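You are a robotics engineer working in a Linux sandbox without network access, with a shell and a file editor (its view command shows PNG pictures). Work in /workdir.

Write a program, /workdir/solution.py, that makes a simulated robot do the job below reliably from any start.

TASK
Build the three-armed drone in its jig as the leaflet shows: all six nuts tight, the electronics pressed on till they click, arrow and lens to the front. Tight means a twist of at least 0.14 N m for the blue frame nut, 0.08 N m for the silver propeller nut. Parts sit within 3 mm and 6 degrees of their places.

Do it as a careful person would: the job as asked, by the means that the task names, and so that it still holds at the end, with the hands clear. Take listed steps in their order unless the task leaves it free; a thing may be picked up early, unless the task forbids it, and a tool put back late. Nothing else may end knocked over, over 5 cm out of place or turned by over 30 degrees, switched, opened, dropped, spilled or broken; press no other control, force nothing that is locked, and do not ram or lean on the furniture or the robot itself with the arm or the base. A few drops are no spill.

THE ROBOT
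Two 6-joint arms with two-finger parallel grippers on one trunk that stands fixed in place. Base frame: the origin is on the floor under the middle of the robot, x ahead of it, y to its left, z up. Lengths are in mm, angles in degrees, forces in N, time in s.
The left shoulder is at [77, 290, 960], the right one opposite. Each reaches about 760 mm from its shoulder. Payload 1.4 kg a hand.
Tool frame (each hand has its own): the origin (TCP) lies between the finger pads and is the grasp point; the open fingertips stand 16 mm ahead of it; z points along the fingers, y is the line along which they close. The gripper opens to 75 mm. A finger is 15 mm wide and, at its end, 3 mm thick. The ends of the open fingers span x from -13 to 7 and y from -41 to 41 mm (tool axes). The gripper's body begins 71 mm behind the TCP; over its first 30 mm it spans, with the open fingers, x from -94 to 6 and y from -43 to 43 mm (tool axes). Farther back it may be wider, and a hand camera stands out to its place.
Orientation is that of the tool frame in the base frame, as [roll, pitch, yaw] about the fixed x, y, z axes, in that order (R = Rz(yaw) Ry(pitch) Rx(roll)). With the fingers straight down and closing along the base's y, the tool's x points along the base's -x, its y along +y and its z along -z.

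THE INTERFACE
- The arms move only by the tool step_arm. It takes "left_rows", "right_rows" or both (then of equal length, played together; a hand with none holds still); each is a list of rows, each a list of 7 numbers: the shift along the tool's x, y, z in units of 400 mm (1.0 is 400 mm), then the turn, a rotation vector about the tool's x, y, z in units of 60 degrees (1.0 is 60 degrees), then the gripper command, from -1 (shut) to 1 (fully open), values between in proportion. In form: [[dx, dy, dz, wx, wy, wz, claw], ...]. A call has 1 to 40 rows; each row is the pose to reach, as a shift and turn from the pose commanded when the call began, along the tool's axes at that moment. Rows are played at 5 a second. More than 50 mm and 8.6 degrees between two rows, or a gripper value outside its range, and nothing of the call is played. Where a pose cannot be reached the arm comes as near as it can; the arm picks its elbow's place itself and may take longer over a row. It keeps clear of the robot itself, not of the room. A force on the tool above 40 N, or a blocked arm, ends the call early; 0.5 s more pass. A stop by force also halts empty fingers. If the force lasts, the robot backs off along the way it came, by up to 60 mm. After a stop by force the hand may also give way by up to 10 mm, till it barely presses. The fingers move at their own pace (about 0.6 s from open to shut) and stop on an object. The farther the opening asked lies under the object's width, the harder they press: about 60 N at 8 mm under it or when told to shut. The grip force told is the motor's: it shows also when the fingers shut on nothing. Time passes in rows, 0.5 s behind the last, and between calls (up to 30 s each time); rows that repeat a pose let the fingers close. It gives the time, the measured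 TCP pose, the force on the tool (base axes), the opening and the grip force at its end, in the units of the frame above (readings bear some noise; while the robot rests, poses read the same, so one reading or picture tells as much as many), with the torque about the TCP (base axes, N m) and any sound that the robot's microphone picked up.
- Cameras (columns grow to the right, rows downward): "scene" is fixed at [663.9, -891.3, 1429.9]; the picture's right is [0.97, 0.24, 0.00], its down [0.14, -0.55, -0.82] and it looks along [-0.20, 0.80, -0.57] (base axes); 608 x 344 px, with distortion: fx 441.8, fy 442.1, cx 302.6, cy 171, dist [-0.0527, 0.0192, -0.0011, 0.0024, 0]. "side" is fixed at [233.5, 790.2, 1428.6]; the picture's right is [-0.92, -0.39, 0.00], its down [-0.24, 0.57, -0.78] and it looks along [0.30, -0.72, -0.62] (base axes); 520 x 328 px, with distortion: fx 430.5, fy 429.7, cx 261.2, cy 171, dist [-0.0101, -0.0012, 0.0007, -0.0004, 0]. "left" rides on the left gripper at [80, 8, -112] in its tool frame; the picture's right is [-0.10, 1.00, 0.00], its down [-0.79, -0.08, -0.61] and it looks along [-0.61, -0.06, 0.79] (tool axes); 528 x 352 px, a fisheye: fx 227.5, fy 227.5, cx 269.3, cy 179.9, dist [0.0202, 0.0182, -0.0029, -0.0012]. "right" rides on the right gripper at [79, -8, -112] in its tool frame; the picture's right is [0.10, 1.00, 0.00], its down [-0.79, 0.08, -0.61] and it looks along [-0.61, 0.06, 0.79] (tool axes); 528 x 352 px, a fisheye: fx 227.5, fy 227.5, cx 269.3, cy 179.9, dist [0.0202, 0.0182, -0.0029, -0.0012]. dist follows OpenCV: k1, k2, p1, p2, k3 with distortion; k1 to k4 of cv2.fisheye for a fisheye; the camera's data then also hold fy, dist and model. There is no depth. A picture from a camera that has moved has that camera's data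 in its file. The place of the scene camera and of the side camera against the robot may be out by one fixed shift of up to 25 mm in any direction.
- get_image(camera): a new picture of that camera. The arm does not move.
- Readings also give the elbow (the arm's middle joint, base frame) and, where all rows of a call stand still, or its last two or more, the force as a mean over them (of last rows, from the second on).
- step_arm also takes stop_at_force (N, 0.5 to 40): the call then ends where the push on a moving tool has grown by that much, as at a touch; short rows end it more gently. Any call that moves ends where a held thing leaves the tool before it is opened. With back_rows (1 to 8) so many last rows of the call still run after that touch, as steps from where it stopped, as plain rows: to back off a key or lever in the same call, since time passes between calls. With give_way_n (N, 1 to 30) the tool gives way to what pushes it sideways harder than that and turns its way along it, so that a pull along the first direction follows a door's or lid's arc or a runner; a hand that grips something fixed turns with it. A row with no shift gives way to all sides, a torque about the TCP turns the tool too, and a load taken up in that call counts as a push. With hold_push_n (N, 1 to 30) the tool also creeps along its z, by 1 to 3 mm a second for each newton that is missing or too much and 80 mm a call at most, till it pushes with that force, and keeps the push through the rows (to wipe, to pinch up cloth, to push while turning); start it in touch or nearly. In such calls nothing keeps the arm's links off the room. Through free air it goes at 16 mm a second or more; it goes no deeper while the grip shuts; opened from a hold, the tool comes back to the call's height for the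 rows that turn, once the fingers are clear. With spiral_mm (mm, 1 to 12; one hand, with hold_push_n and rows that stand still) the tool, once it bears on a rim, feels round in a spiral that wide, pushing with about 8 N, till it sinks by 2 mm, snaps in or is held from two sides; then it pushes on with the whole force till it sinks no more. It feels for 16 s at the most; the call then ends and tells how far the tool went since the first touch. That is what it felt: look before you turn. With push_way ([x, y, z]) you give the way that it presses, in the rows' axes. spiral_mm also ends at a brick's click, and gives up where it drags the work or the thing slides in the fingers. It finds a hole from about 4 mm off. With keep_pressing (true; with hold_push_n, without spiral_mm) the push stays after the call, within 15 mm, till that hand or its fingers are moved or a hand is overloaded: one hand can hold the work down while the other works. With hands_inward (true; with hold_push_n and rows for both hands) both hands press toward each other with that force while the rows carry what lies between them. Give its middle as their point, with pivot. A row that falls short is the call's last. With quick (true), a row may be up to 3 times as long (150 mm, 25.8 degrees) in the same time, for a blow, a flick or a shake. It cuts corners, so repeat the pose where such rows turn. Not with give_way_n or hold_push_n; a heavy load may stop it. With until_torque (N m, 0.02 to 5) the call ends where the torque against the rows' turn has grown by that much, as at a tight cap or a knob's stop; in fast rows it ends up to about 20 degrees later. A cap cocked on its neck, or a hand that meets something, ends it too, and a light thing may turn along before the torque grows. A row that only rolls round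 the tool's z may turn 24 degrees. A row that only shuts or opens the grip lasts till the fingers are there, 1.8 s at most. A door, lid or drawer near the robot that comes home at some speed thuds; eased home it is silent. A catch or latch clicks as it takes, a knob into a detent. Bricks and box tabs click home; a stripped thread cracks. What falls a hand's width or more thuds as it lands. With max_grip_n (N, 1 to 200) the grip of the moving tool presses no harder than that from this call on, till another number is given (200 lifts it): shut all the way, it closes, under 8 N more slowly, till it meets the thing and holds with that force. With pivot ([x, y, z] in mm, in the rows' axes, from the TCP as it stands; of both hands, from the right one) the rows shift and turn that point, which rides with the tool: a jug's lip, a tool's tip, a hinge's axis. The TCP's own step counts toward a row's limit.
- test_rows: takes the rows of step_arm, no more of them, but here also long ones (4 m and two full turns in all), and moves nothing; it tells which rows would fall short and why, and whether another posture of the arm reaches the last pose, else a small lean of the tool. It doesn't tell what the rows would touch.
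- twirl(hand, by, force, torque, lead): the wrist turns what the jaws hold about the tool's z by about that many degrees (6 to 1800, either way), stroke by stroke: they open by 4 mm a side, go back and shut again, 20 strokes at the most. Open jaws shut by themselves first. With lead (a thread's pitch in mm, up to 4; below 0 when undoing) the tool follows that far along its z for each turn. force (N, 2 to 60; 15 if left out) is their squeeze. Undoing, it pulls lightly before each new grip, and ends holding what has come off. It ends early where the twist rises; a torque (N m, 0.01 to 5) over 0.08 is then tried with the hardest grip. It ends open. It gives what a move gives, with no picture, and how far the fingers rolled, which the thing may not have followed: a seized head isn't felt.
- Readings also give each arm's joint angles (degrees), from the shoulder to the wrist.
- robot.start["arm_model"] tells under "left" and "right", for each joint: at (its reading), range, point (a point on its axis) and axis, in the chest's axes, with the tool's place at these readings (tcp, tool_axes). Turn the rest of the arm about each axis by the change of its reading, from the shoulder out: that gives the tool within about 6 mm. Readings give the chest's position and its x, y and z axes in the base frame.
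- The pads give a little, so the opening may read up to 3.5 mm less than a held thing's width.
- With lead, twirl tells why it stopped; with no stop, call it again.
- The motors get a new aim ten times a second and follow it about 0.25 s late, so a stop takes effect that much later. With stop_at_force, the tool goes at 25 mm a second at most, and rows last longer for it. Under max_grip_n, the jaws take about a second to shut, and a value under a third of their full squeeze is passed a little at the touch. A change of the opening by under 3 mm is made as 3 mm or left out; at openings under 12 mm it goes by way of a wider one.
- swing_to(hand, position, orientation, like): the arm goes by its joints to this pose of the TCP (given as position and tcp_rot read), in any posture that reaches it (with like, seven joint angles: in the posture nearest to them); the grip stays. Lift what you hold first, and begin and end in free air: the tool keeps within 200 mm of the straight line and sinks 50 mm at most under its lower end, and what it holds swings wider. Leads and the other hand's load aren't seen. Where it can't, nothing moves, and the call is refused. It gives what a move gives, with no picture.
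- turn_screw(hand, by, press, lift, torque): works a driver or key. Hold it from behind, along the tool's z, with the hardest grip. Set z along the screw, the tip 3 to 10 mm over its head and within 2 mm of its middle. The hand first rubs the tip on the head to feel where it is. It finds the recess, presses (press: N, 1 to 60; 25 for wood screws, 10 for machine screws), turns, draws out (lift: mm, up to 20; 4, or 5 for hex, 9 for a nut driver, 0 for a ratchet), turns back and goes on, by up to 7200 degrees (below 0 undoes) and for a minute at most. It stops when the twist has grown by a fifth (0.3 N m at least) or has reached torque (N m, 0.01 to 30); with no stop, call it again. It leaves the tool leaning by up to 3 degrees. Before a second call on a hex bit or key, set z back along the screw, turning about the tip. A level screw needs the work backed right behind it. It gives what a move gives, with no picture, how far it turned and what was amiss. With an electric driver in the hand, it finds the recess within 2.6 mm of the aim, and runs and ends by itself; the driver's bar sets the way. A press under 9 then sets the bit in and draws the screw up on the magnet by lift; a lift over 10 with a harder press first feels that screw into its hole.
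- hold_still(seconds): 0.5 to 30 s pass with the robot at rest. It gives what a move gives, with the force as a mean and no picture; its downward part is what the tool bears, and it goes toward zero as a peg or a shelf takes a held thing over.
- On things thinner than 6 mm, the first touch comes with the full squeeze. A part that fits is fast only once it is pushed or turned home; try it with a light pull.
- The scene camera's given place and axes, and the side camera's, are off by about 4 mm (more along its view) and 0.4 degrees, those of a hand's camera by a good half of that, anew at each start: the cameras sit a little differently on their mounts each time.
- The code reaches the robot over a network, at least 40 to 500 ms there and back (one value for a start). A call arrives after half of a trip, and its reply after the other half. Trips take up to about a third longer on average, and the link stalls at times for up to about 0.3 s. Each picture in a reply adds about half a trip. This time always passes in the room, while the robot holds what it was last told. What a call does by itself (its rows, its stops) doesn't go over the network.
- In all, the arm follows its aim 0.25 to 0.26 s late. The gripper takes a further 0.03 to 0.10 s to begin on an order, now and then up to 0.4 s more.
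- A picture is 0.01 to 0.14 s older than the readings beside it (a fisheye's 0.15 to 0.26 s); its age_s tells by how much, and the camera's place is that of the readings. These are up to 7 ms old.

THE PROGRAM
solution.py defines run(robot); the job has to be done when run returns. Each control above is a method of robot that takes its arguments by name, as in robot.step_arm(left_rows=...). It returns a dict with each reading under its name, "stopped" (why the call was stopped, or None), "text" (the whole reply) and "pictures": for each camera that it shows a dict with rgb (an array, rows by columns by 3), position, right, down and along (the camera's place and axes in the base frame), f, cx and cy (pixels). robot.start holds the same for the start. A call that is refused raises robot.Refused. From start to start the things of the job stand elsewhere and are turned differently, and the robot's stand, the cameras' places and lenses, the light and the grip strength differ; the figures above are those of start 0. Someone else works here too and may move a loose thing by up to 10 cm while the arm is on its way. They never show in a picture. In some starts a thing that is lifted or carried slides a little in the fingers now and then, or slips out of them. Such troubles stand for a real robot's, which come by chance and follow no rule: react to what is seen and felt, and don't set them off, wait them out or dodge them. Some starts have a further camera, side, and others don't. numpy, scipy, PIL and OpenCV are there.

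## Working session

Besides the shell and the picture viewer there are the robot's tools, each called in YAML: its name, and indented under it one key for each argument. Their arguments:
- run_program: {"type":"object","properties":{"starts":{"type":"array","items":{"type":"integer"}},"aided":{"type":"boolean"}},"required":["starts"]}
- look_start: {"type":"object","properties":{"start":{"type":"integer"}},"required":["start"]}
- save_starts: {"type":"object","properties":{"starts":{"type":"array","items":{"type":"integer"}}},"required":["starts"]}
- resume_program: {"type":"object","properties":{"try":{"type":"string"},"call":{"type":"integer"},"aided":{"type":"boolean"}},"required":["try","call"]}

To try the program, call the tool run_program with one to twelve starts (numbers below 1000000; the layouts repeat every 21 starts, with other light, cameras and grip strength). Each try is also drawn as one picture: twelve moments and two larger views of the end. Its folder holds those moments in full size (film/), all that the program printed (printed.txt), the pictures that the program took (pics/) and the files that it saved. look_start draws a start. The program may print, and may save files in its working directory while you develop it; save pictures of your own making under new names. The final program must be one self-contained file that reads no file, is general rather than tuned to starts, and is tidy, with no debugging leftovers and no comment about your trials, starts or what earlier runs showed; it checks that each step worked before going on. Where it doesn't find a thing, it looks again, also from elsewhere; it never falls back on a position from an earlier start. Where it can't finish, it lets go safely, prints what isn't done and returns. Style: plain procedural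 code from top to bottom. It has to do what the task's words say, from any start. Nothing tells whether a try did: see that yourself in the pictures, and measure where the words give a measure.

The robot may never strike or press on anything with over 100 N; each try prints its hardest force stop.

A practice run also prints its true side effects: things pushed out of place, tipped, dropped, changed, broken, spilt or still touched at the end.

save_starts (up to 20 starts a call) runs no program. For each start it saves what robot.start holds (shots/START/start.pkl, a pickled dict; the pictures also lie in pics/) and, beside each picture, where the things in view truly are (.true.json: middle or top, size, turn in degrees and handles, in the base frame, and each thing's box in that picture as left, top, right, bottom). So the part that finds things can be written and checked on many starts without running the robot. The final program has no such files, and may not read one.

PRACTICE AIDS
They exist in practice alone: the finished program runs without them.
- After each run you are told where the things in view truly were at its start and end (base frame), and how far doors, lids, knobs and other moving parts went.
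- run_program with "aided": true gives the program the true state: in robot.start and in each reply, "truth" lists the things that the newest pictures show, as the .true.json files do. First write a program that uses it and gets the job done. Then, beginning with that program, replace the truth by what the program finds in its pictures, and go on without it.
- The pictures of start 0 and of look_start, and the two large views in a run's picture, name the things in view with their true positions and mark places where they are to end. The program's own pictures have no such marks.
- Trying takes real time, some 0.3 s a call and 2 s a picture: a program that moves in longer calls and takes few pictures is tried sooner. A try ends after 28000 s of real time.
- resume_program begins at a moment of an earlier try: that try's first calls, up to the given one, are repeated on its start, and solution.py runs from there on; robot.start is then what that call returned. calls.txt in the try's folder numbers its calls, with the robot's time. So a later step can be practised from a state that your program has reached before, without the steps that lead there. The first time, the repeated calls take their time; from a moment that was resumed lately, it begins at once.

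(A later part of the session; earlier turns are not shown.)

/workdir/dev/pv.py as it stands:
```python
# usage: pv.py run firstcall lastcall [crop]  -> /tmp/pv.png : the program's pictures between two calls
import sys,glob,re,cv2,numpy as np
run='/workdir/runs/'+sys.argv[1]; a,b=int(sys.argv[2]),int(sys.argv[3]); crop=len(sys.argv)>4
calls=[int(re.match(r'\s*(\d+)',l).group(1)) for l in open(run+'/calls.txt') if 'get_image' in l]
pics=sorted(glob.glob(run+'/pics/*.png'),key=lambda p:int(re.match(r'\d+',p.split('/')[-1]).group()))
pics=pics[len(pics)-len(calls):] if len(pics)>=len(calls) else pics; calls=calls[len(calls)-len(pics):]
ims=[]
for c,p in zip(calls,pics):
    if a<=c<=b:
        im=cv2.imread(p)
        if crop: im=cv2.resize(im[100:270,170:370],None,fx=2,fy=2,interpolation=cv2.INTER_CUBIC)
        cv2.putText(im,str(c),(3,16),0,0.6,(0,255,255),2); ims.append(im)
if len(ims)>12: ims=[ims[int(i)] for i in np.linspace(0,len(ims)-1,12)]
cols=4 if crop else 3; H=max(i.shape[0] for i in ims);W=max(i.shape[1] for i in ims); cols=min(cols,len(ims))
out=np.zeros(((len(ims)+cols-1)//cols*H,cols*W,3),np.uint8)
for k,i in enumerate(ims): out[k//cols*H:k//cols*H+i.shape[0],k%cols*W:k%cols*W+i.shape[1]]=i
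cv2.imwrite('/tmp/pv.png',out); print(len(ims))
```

View /tmp/a204.png

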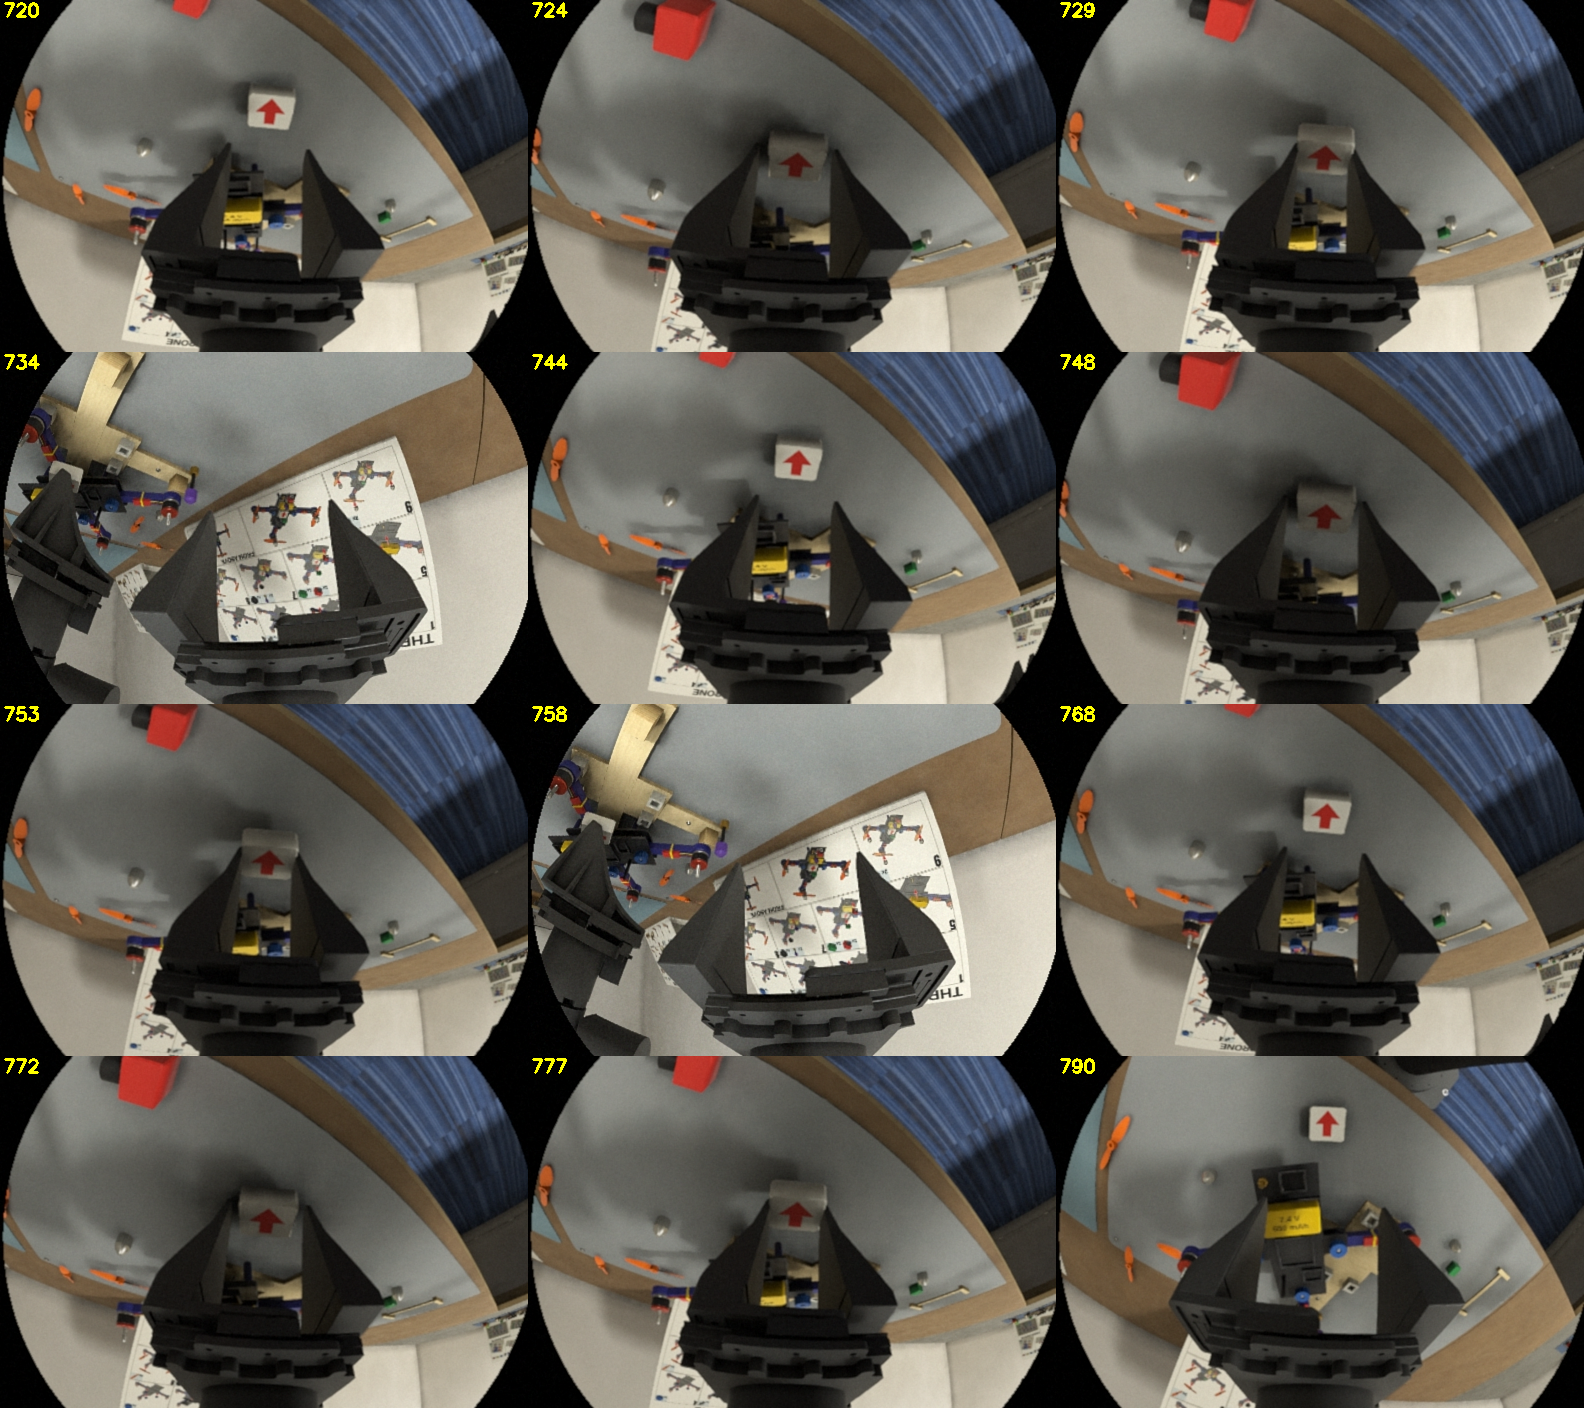

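View /tmp/b204.png

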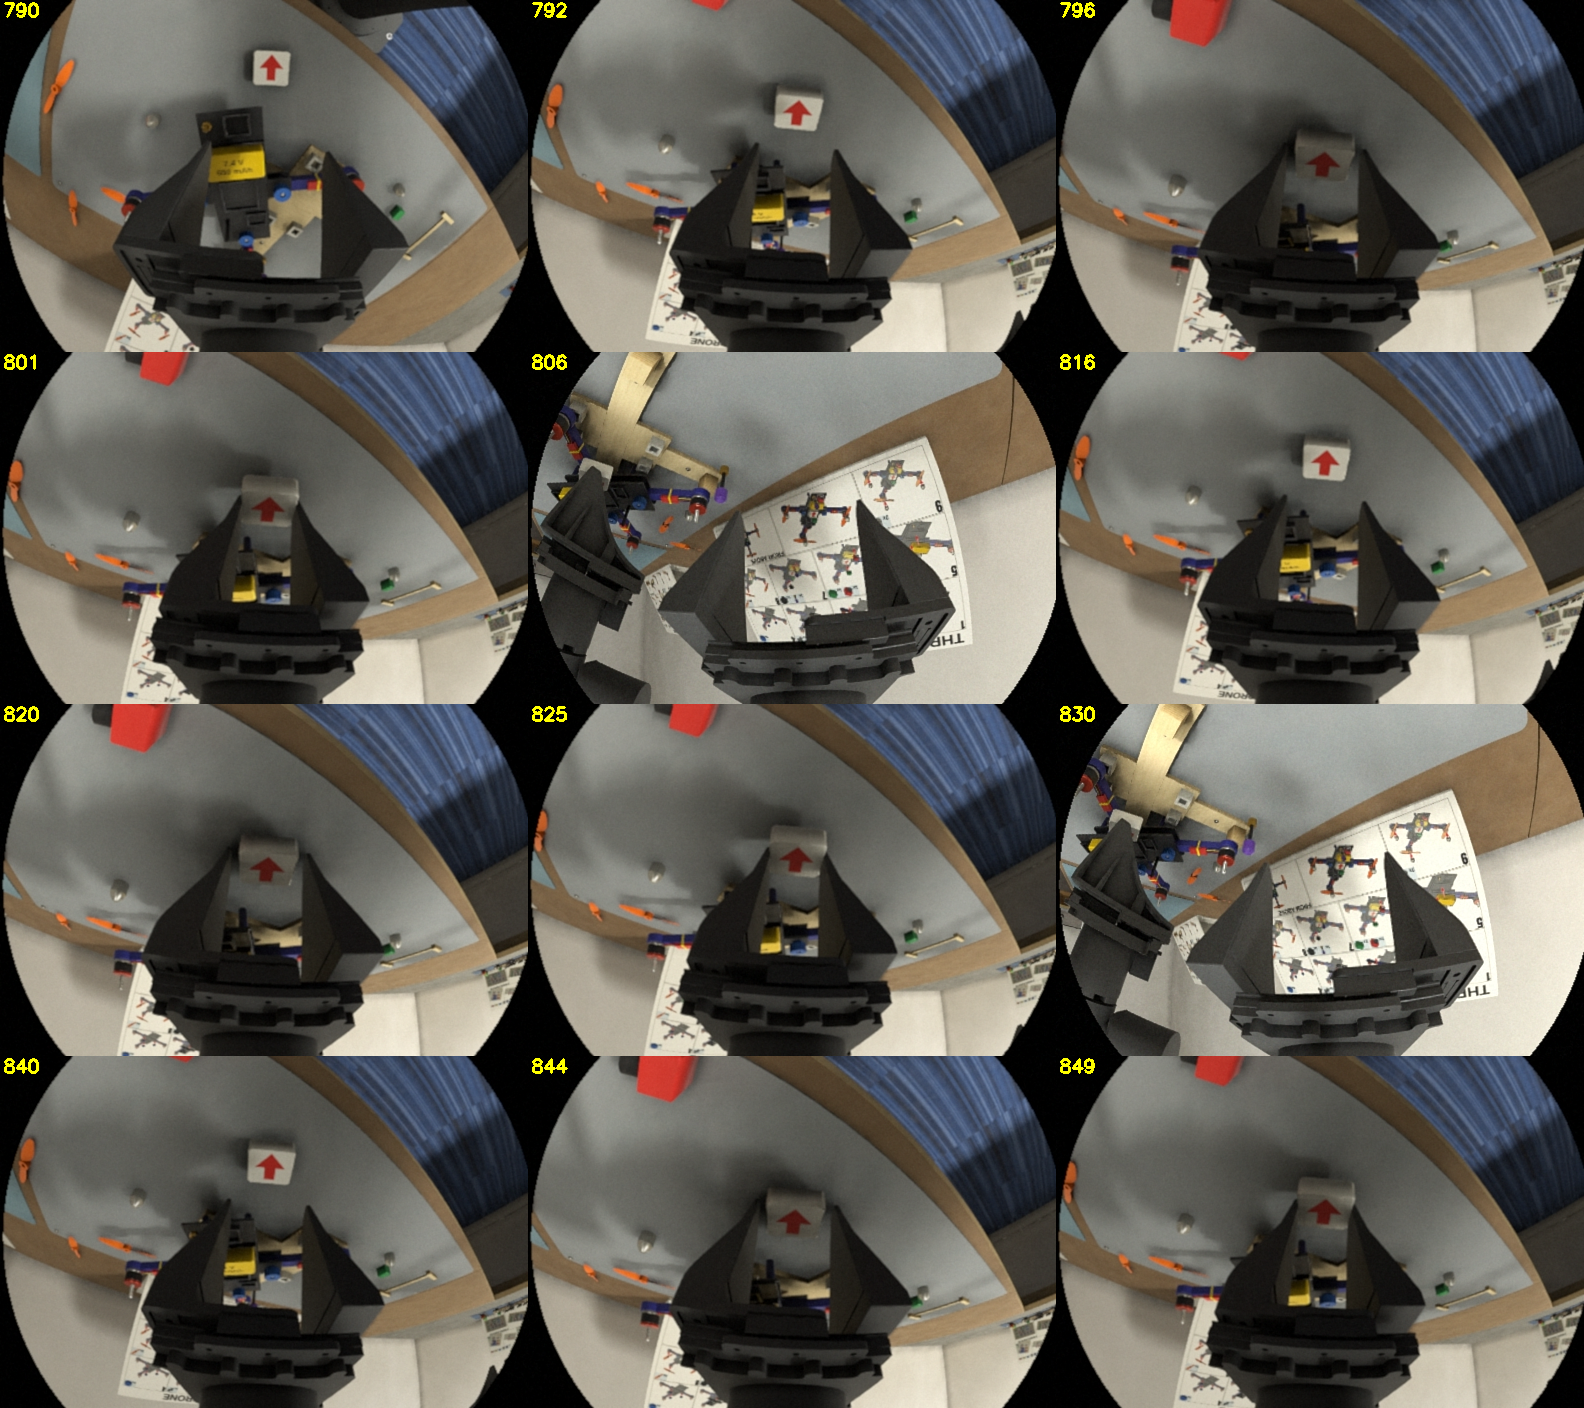

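View /tmp/a200.png

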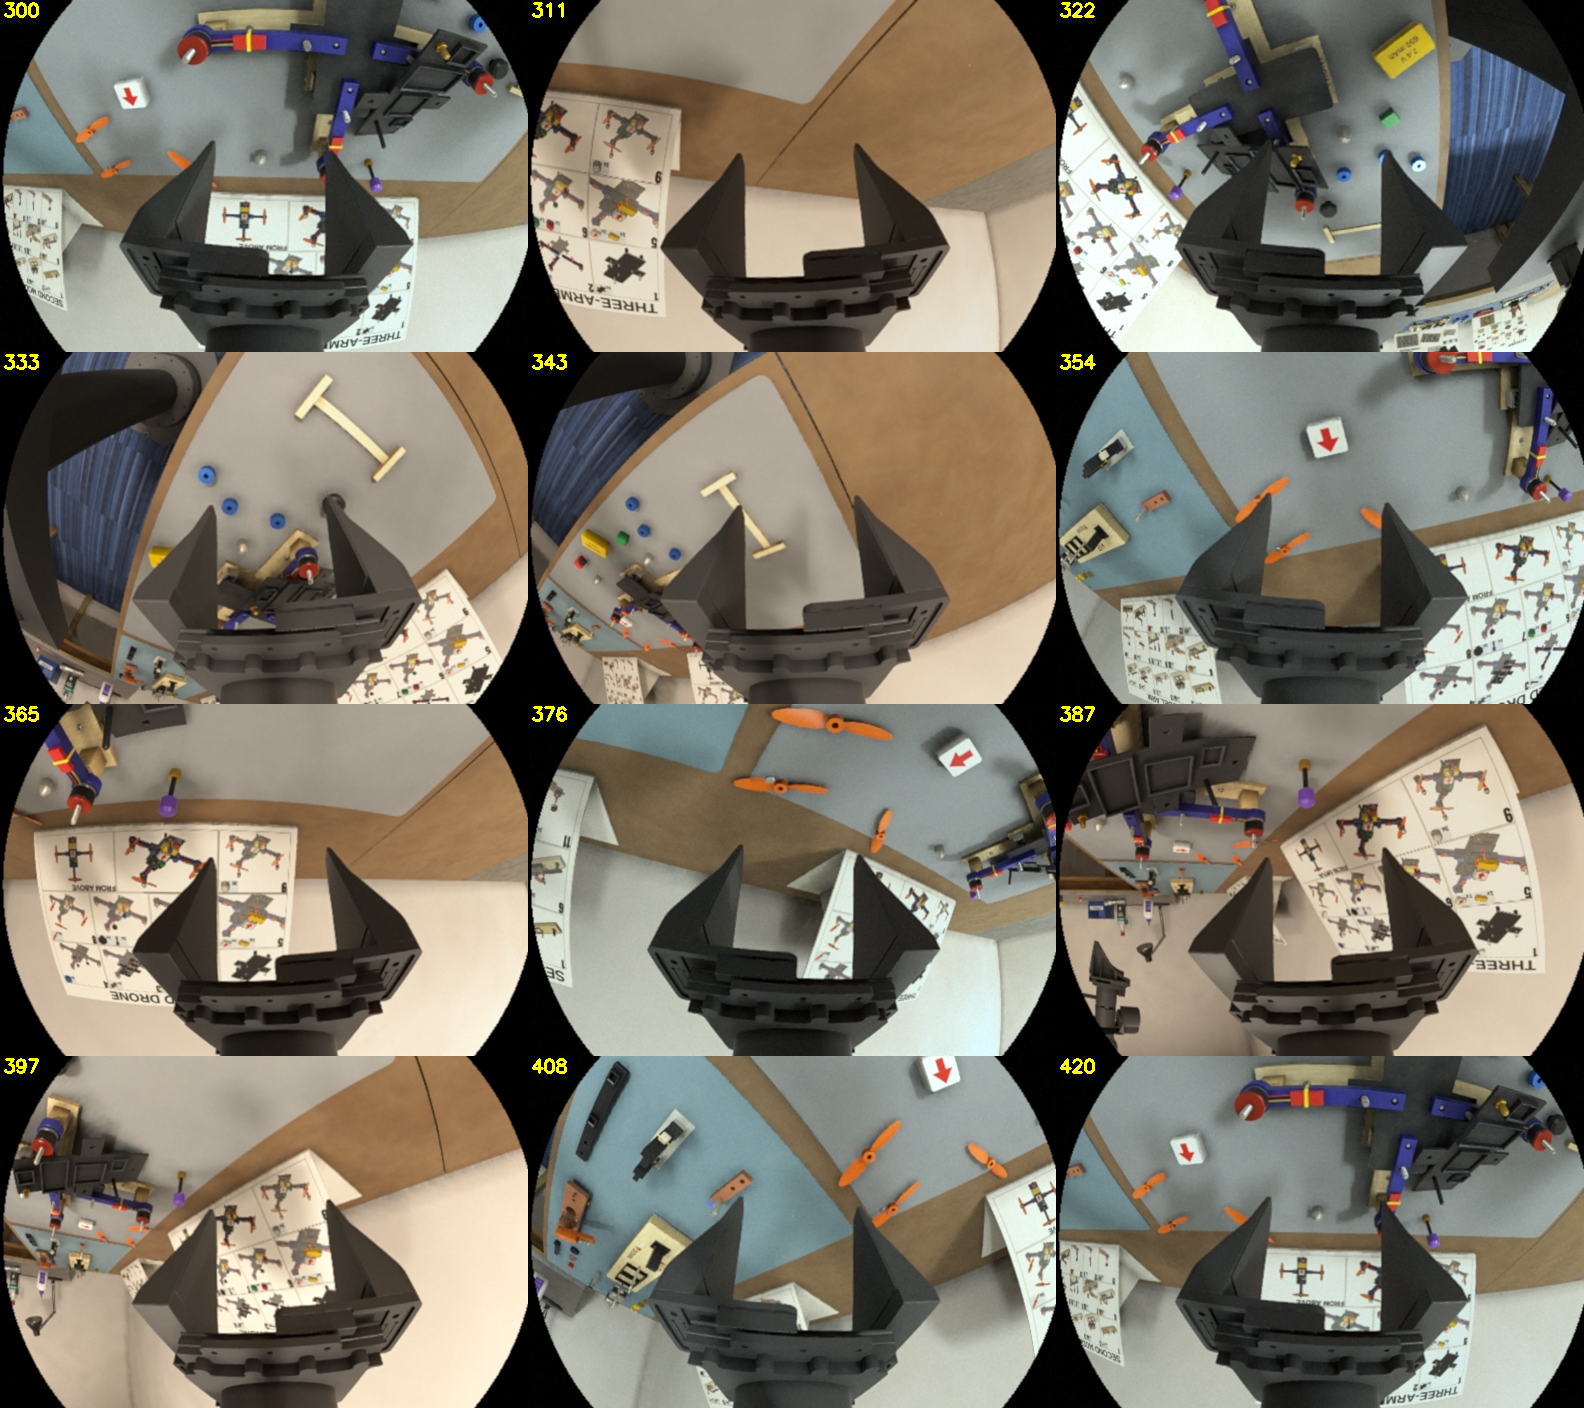

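View /tmp/a206.png

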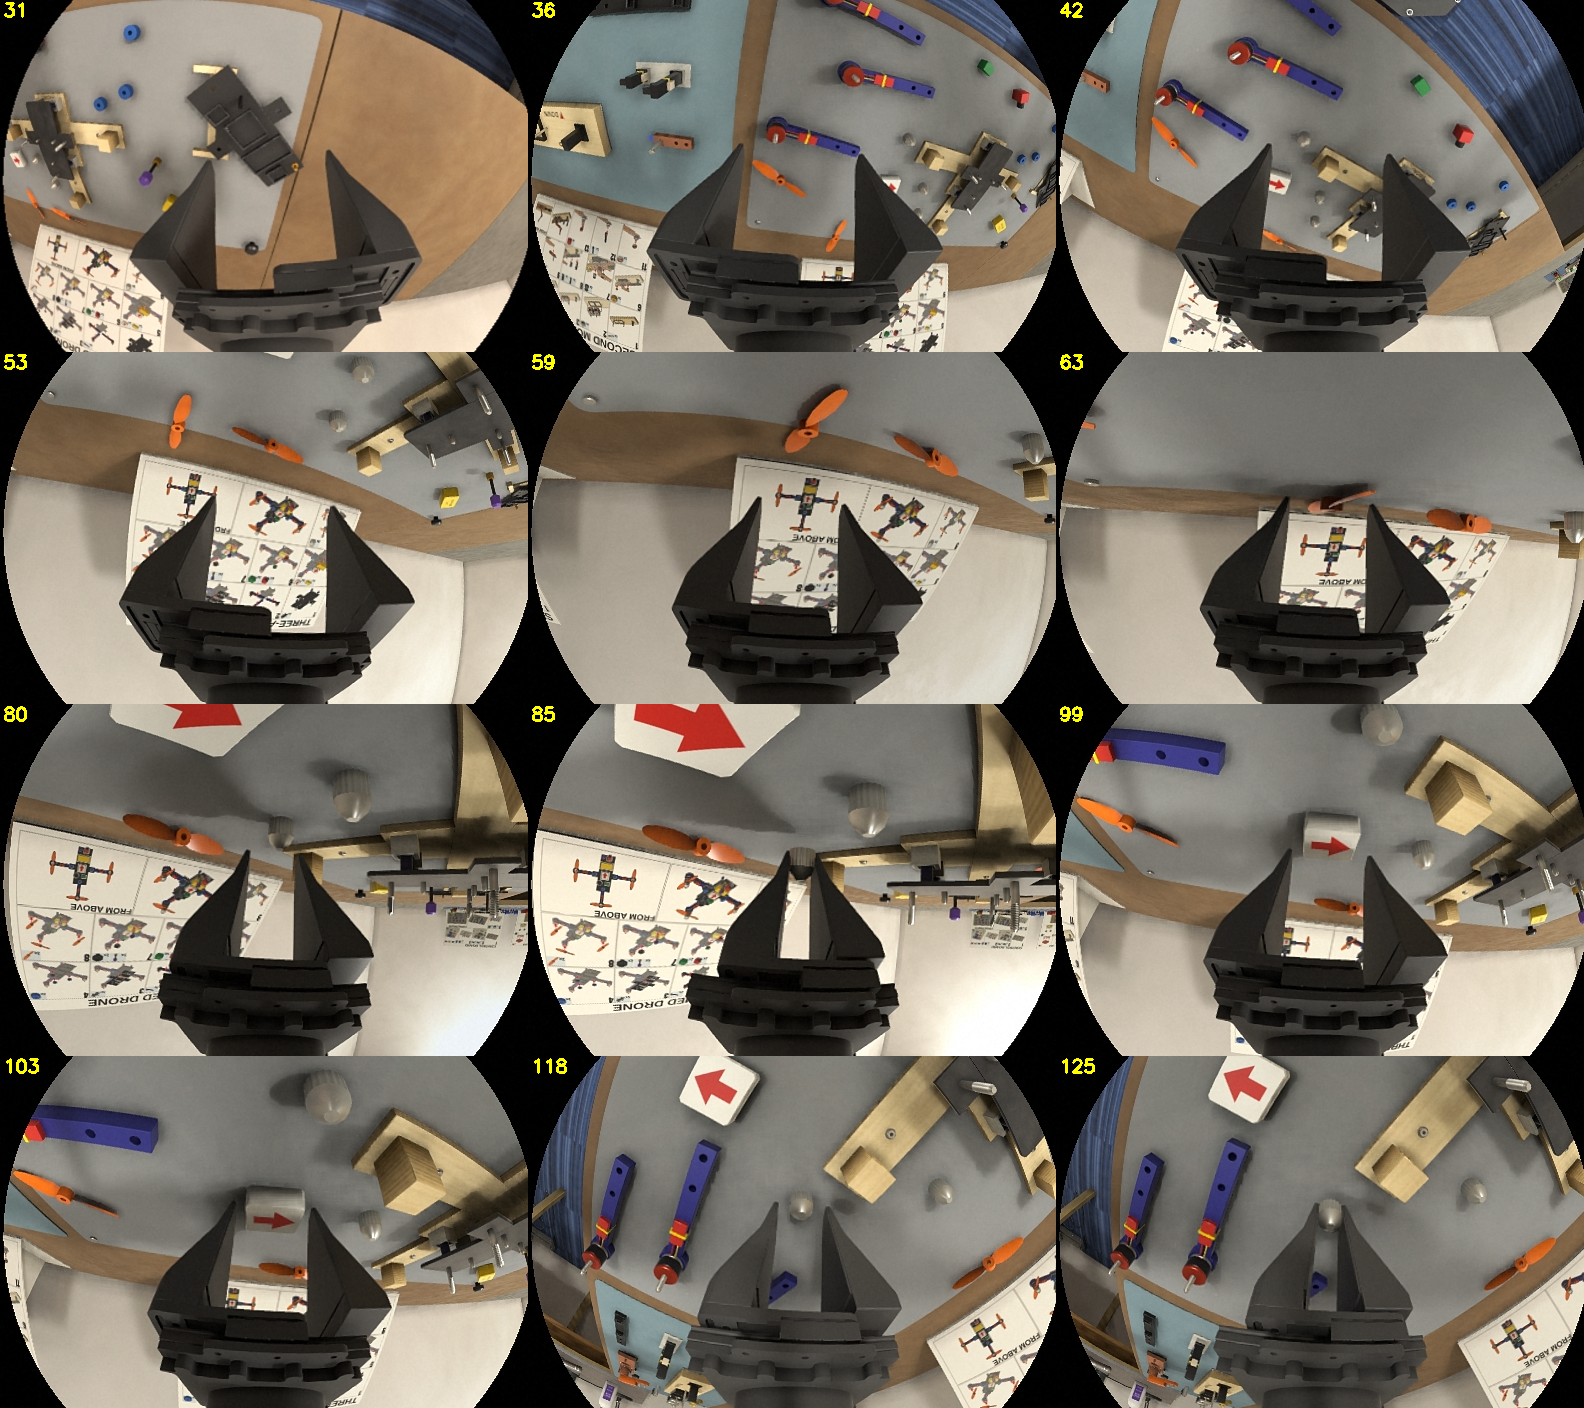

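```bash
cd /workdir; python dev/pv.py 058_start204 530 604 && cp /tmp/pv.png /tmp/a204.png; sed -n 520,612p runs/058_start204/calls.txt | awk '{printf "%s:%s:%s ", $1,$2,substr($4,1,1)}'; echo; python dev/pv.py 058_start200 225 285 && cp /tmp/pv.png /tmp/a200.png;  sed -n 200,290p runs/058_start200/calls.txt | awk '{printf "%s:%s:%s ", $1,$2,substr($4,1,1)}'; echo; python dev/pv.py 058_start206 128 215 && cp /tmp/pv.png /tmp/a206.png; cat src/f_motion.py
```

```text
12
520:1174.2:s 521:1179.7:s 522:1179.9:g 523:1182.9:s 524:1183.1:g 525:1186.5:s 526:1186.7:g 527:1189.7:s 528:1189.8:g 529:1191.2:s 530:1192.9:s 531:1193.1:g 532:1196.3:s 533:1201.0:s 534:1203.9:s 535:1204.1:g 536:1204.3:g 537:1208.4:s 538:1210.9:s 539:1213.4:s 540:1213.7:g 541:1213.9:g 542:1216.0:s 543:1217.5:s 544:1219.0:s 545:1220.6:s 546:1222.1:s 547:1224.2:s 548:1225.8:s 549:1227.9:s 550:1228.1:g 551:1228.3:g 552:1240.8:s 553:1247.0:s 554:1247.2:g 555:1250.4:s 556:1250.5:g 557:1253.9:s 558:1254.1:g 559:1256.9:s 560:1257.1:g 561:1259.9:s 562:1260.1:g 563:1263.2:s 564:1264.2:s 565:1265.9:s 566:1272.1:s 567:1275.6:s 568:1281.0:s 569:1283.9:s 570:1285.5:s 571:1287.7:s 572:1293.0:s 573:1297.3:s 574:1297.5:g 575:1315.2:s 576:1320.8:s 577:1320.9:g 578:1324.1:s 579:1324.2:g 580:1327.7:s 581:1327.8:g 582:1330.8:s 583:1331.0:g 584:1334.1:s 585:1335.2:s 586:1336.8:s 587:1343.1:s 588:1345.9:s 589:1347.4:s 590:1349.5:s 591:1355.3:s 592:1358.7:s 593:1358.9:g 594:1362.7:s 595:1362.8:g 596:1366.0:s 597:1366.1:g 598:1369.5:s 599:1369.7:g 600:1372.7:s 601:1372.8:g 602:1374.7:s 603:1376.4:s 604:1376.6:g 605:1380.8:s 606:1385.8:s 607:1388.6:s 608:1388.8:g 609:1389.1:g 610:1394.1:s 611:1396.6:s 612:1399.1:s 
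12
200:398.2:s 201:399.6:s 202:401.7:s 203:405.3:s 204:405.4:g 205:413.4:s 206:413.5:g 207:416.3:s 208:416.4:g 209:418.8:s 210:418.9:g 211:420.7:s 212:422.3:s 213:422.3:g 214:427.8:s 215:430.6:s 216:432.2:s 217:434.5:s 218:438.7:s 219:438.7:g 220:443.8:s 221:443.8:g 222:446.7:s 223:446.7:g 224:450.0:s 225:450.1:g 226:453.0:s 227:453.1:g 228:455.8:s 229:455.9:g 230:457.6:s 231:459.2:s 232:459.3:g 233:465.4:s 234:466.1:s 235:466.9:s 236:471.4:s 237:475.6:s 238:475.6:g 239:479.3:s 240:479.4:g 241:484.8:s 242:484.9:g 243:489.9:s 244:494.4:s 245:494.5:g 246:497.2:s 247:497.2:g 248:499.9:s 249:499.9:g 250:502.5:s 251:502.6:g 252:506.3:s 253:509.1:s 254:509.2:g 255:511.7:s 256:511.8:g 257:514.1:s 258:514.2:g 259:517.0:s 260:517.0:g 261:519.4:s 262:519.5:g 263:522.3:s 264:522.4:g 265:528.9:s 266:533.3:s 267:533.3:g 268:535.5:s 269:535.7:g 270:538.0:s 271:538.1:g 272:540.4:s 273:540.5:g 274:543.2:s 275:543.3:g 276:545.5:s 277:545.6:g 278:547.8:s 279:547.8:g 280:550.0:s 281:550.0:g 282:552.6:s 283:552.7:g 284:555.7:s 285:558.1:s 286:558.1:g 287:560.9:s 288:561.0:g 289:563.2:s 290:563.3:g 
12

# ---------------------------------------------------------------- moving and looking with a hand
# The readings differ from the true pose by six joint offsets, sag at three joints and a shift of the whole arm.
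# One Kalman filter learns these for both arms, and the jig's x, y and heading, from pictures of the jig.

ERRORS = np.array([0, -0.35, 0.5, 0, 0, 0, 0.5, -0.4, 0.9, 0, 0, 1.5])
ERRORS_SPREAD = np.array([0.7, 0.5, 0.5, 2.2, 1.8, 2, 0.2, 0.2, 0.25, 15, 8, 4])
ERRORS_DRIFT = np.array([0.04, 0.04, 0.04, 0.08, 0.08, 0.08, 0.02, 0.02, 0.02, 0.15, 0.15, 0.15])
OWN = {"left": slice(3, 15), "right": slice(15, 27)}
PLAY = np.array([0.15, 0.12, 0.15, 0.25, 0.25, 0.3])
STIFFNESS = np.array([1400, 1400, 1400, 175, 175, 175])  # N mm per degree


class Setback(Exception):
    """A step did not work; the text tells why."""


def gap(a, b):
    """Shift and turn from pose b to pose a."""
    return np.r_[a[:3, 3] - b[:3, 3], turn_of(a @ inverse(b))]


def raised(at, height):
    return pose([0, 0, height]) @ at


def take_readings(job, reply):
    heard = " ".join(line for line in reply.get("text", "").splitlines() if line.startswith("heard"))
    job["clicks"] += heard.count("snap") + heard.count("click") - heard.count("pop")
    job["popped"] |= "pop" in heard
    for hand in HANDS:
        if hand + "_position" in reply:
            read = pose(reply[hand + "_position"])
            read[:3, :3] = Rotation.from_euler("xyz", reply[hand + "_tcp_rot"], degrees=True).as_matrix()
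            job[hand].update(read=read, width=reply[hand + "_gripper_width"], force=np.array(reply[hand + "_ft_force"]),
                             torque=np.array(reply[hand + "_wrist_torque"]), joints=list(reply[hand + "_joint angles"]))


def joint_errors(q, errors):
    wrist = 0.5 * np.sin(np.radians(q[1] + q[2] + q[3]))
    elbow = 0.63 * np.sin(np.radians(q[1] + q[2] - BEND)) + wrist
    return errors[:6] + np.r_[0, errors[6:9] * [0.66 * np.sin(np.radians(q[1])) + elbow, elbow, 2 * wrist], 0, 0]


def true_pose(job, hand, read=None, model=None):
    read, errors = job[hand]["read"] if read is None else read, (job["model"] if model is None else model)[OWN[hand]]
    q = joints_for(hand, read)[0]
    return pose(errors[9:]) @ tool_for(hand, q + joint_errors(q, errors)) @ inverse(tool_for(hand, q)) @ read


def wish(job, hand):
    """The true pose that the present command stands for."""
    return true_pose(job, hand, job[hand]["aim"])


def command_for(job, hand, at):
    """The command for a true pose; never quite at full stretch, where the arm strays from its readings."""
    errors = job["model"][OWN[hand]]
    at = pose(-errors[9:]) @ at
    q = read = joints_for(hand, pose(max(2.5 - joints_for(hand, at)[1], 0) * toward_shoulder(hand, at)) @ at)[0]
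    for _ in range(2):
        read = q - joint_errors(read, errors)
    return tool_for(hand, read)


def line(a, b, step=40.0, turn=7.0):
    """Poses in a straight line from a (left out) to b."""
    way = gap(b, a)
    n = int(max(np.linalg.norm(way[:3]) / step, np.linalg.norm(way[3:]) / turn)) + 1
    return [about(a[:3, 3], way[:3] * k / n, way[3:] * k / n) @ a for k in range(1, n + 1)]


def move(job, hand, way, **options):
    """Plays a way of true tool poses as rows; a number in it sets the opening. Tells whether all rows were played."""
    arm = job[hand]
    aims, longest = [(arm["aim"], arm["opening"])], 3 if options.get("quick") else 1
    for step in way:
        aim, opening = aims[-1]
        aims += [(at, opening) for at in line(aim, command_for(job, hand, step), 48 * longest, 8.3 * longest)
                 ] if np.ndim(step) else [(aim, step)]
    for first in range(1, len(aims), 40):
        steps = [(inverse(arm["aim"]) @ aim, opening) for aim, opening in aims[first:first + 40]]
        rows = [np.r_[at[:3, 3] / 400, turn_of(at) / 60, np.clip(opening / 37.5 - 1, -1, 1)].tolist() for at, opening in steps]
        reply = job["robot"].step_arm(**{hand + "_rows": rows}, **options)
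        take_readings(job, reply)
        arm["aim"], arm["opening"] = aims[first + len(steps) - 1]
        short = bool(reply["stopped"]) or any("out of reach" in name for name in reply)
        if short:
            aim_at(job, hand, arm["read"])
        if reply["stopped"] and not aim_at(job, other(hand), job[other(hand)]["aim"]):
            job[other(hand)]["aim"] = job[other(hand)]["read"]
        if arm["held"] and arm["opening"] == 0 and ("left the tool" in reply["text"] or arm["width"] < 0.5 * arm["held"]["width"] - 1):
            part, arm["held"] = arm["held"], None
            forget(job, part, true_pose(job, hand)[:3, 3])
            raise Setback(f"the {part['kind']} slipped out of the fingers")
        if "meet the other arm" in reply["text"] and arm["opening"] < job[other(hand)]["opening"] == 75:
            at = wish(job, other(hand))
            slide_to(job, other(hand), pose(25 * unit(gap(at, arm["read"])[:3] * [1, 1, 0]) + 15 * UP) @ at, 10)
        if short:
            return False
    return True


def aim_at(job, hand, at):
    """Sets a hand's command outright, since a stop leaves that of both hands unknown. Tells whether that was allowed."""
    robot, turn = job["robot"], Rotation.from_matrix(at[:3, :3]).as_euler("xyz", degrees=True).tolist()
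    job[hand]["aim"] = at
    try:
        reply = robot.swing_to(hand=hand, position=at[:3, 3].tolist(), orientation=turn, like=job[hand]["joints"])
        take_readings(job, reply)
        return True
    except robot.Refused:
        say("REFUSED", hand, __import__("sys").exc_info()[1])  #DBG
        return False


def forget(job, part, place):
    """Strikes a part from the list of known ones, and notes where to look for it first."""
    job["parts"] = [p for p in job["parts"] if p is not part]
    job["lost"].append(place)


def pushed(hand, at, point, force):
    """The pose to wish for so that a hand that is stopped at a pose pushes with a force (a vector) at a point."""
    q, tip = joints_for(hand, at)[0], pose(carry(inverse(at), point))
    return tool_for(hand, q + force @ np.degrees(rates_of(lambda q: tool_for(hand, q) @ tip, q)[:3]) / STIFFNESS)


def slide_to(job, hand, at, step=40.0, rest=0, **options):
    return move(job, hand, line(wish(job, hand), at, step) + [at] * rest, **options)


def find_mount(job, hand, picture):
    """The camera's pose on its hand, corrected by where the picture shows the fingers."""
    view, fingers = balance(make_view(picture)), finger_shape(job[hand]["width"])
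    view["at"] = inverse(job[hand]["read"]) @ view["at"]
    at, share = fit([view], fingers, slide(view, fingers, np.eye(4), 8), [2, 2, 3, 0.25, 0.25, 0.25], reaches=(4, 3, 2, 1.5),
                    pivot=view["at"][:3, 3], prior=np.eye(4), axes=view["at"][:3, :3])
    return inverse(at) @ view["at"] if share > 0.4 else view["at"]


def place_view(job, view, tool):
    arm = job[view["hand"]]
    view.update(tool=tool, at=tool @ arm["mount"], near=[(finger_shape(view["width"]), tool)])


def snap(job, hand, picture=None):
    """A picture of a hand's camera, placed by the readings."""
    if picture is None:
        reply = job["robot"].get_image(camera=hand)
        take_readings(job, reply)
        picture = reply["pictures"][hand]
    view = make_view(picture)
    view.update(hand=hand, read=job[hand]["read"], width=job[hand]["width"], seen=None)
    place_view(job, view, true_pose(job, hand))
    return balance(view, job["jig"], bodies(job, near=view["tool"][:3, 3]) + carried(job, view))


def bodies(job, *left_out, near=None, radius=260):
    """Shapes and poses of the fixtures and of the parts that stand somewhere."""
    out = [(SHAPES[p["kind"]], p["at"]) for p in job["parts"] if p["state"] != "held"
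           and not any(p is q for q in left_out) and (near is None or np.linalg.norm(p["at"][:3, 3] - near) < radius)]
    return out if job["jig"] is None else [(SHAPES["jig"], job["jig"]), (SHAPES["rest"], job["jig"])] + out


def carried(job, view):
    part = job[view["hand"]]["held"]
    return [(SHAPES[part["kind"]], view["tool"] @ part["grip"])] if part else []


def rates_of(function, x):
    base = function(x)
    return np.array([gap(function(x + 0.01 * d), base) / 0.01 for d in np.eye(len(x))]).T


def learn(job, mismatch, cov):
    """Updates the model so that a pair of poses that depend on it agrees, unless they are far too far apart."""
    rates = rates_of(lambda model: mismatch(model)[0], job["model"]) - rates_of(lambda model: mismatch(model)[1], job["model"])
    error, weight = gap(*mismatch(job["model"])), np.linalg.inv(rates @ job["doubt"] @ rates.T + cov)
    if error @ weight @ error < 60:
        gain = job["doubt"] @ rates.T @ weight
        job.update(model=job["model"] - gain @ error, doubt=job["doubt"] - gain @ rates @ job["doubt"])
        LEARNT.update({hand: job["model"][OWN[hand]] for hand in HANDS})
    else: say("OUTLIER", error)  #DBG


def jig_pose(model):
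    return pose([model[0], model[1], MAT_TOP + 1], [0, 0, model[2]])


def goal_of(seat):
    return seat["base"]["at"] @ pose(seat["place"], [0, 0, seat["yaw"]])


def offset(kind, at, goal):
    """Shift and turn from a part's pose to a goal; round parts and propellers may have any heading."""
    miss = gap(goal, at)
    if SYMMETRY.get(kind, 1) > 2 or kind == "propeller":
        miss[3:] = np.degrees(np.cross(at[:3, 2], goal[:3, 2]))
    return miss


def play_of(job, part):
    """The freedom of a part of the drone: its play on its seat, and not far from where it was seen last."""
    pivot, axes = part["at"][:3, 3], job["jig"][:3, :3]
    way, stay = freedom(pivot, part["play"], axes), freedom(pivot, [0.7, 0.7, 1, 1.5, 1.5, 1], axes)
    pull = way["stiff"] @ offset(part["kind"], part["at"], goal_of(part["seat"]))
    return dict(way, stiff=way["stiff"] + stay["stiff"], usual=np.linalg.solve(way["stiff"] + stay["stiff"], pull))


def sight(job, views, wide=False):
    """Fits views and the drone's parts to the jig and to each other, and learns the arms' errors from that.

    Gives for each view the share of the jig's and the drone's edges that it shows where they should be.
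    """
    drone, chains = [p for p in job["parts"] if p["state"] == "fitted"], {}
    for part in sorted(drone, key=lambda p: p["at"][2, 3]):
        chains[id(part)] = chains.get(id(part["seat"]["base"]), []) + [play_of(job, part)]
    things = [(SHAPES["jig"], job["jig"], [])] + [(SHAPES[p["kind"]], p["at"], chains[id(p)]) for p in drone]
    whole = merged([thing[:2] for thing in things])
    hidden = [(SHAPES[p["kind"]], p["at"]) for p in job["parts"] if p["state"] == "loose"] + carried(job, views[0])
    hidden, ways = hidden + views[0]["near"] * (len(views) > 1), []
    for view in views:
        way = freedom(view["tool"][:3, 3], [12, 12, 12, 5, 5, 5] if wide else [1.5, 1.5, 1.5, 0.7, 0.7, 0.7])
        turn = inverse(slide(view, whole, np.eye(4), *((36, hidden, (-5, -2.5, 0, 2.5, 5)) if wide else (8, hidden))))
        ways.append(dict(way, x=np.r_[carry(turn, way["pivot"]) - way["pivot"], turn_of(turn)]))
    shares, counts = adjust([(view, [way]) for view, way in zip(views, ways)], things, hidden,
                            (8, 6, 4, 3, 2, 1.5) if wide else (5, 3, 2, 1.5), 0.2)
    share = np.sum(shares * counts, 1) / np.maximum(counts.sum(1), 100)
    say("    sight", share, counts.sum(1).round(), *[w["x"] for w in ways])  #DBG
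    if share[0] > 0.45:
        for part in drone:
            part["at"] = motion(chains[id(part)]) @ part["at"]
        for view, way, good in zip(views, ways, share > 0.45):
            if good:
                place_view(job, view, motion([way]) @ view["tool"])
                anchor(job, view, way["cov"])
    return share


def anchor(job, view, cov):
    """Learns from the pose that a view was found to have against the jig."""
    hand, seen = view["hand"], inverse(job["jig"]) @ view["tool"]
    play = rates_of(lambda q: tool_for(hand, q), joints_for(hand, view["read"])[0]) * PLAY
    job["doubt"][OWN[hand], OWN[hand]] += np.diag(ERRORS_DRIFT ** 2)
    learn(job, lambda model: (jig_pose(model) @ seen, true_pose(job, hand, view["read"], model)),
          cov + play @ play.T + np.diag([0.2, 0.2, 0.2, 0.02, 0.02, 0.02]))
    view["seen"] = seen


def observe(job, hand):
    view = snap(job, hand)
    sight(job, [view])
    return view
```

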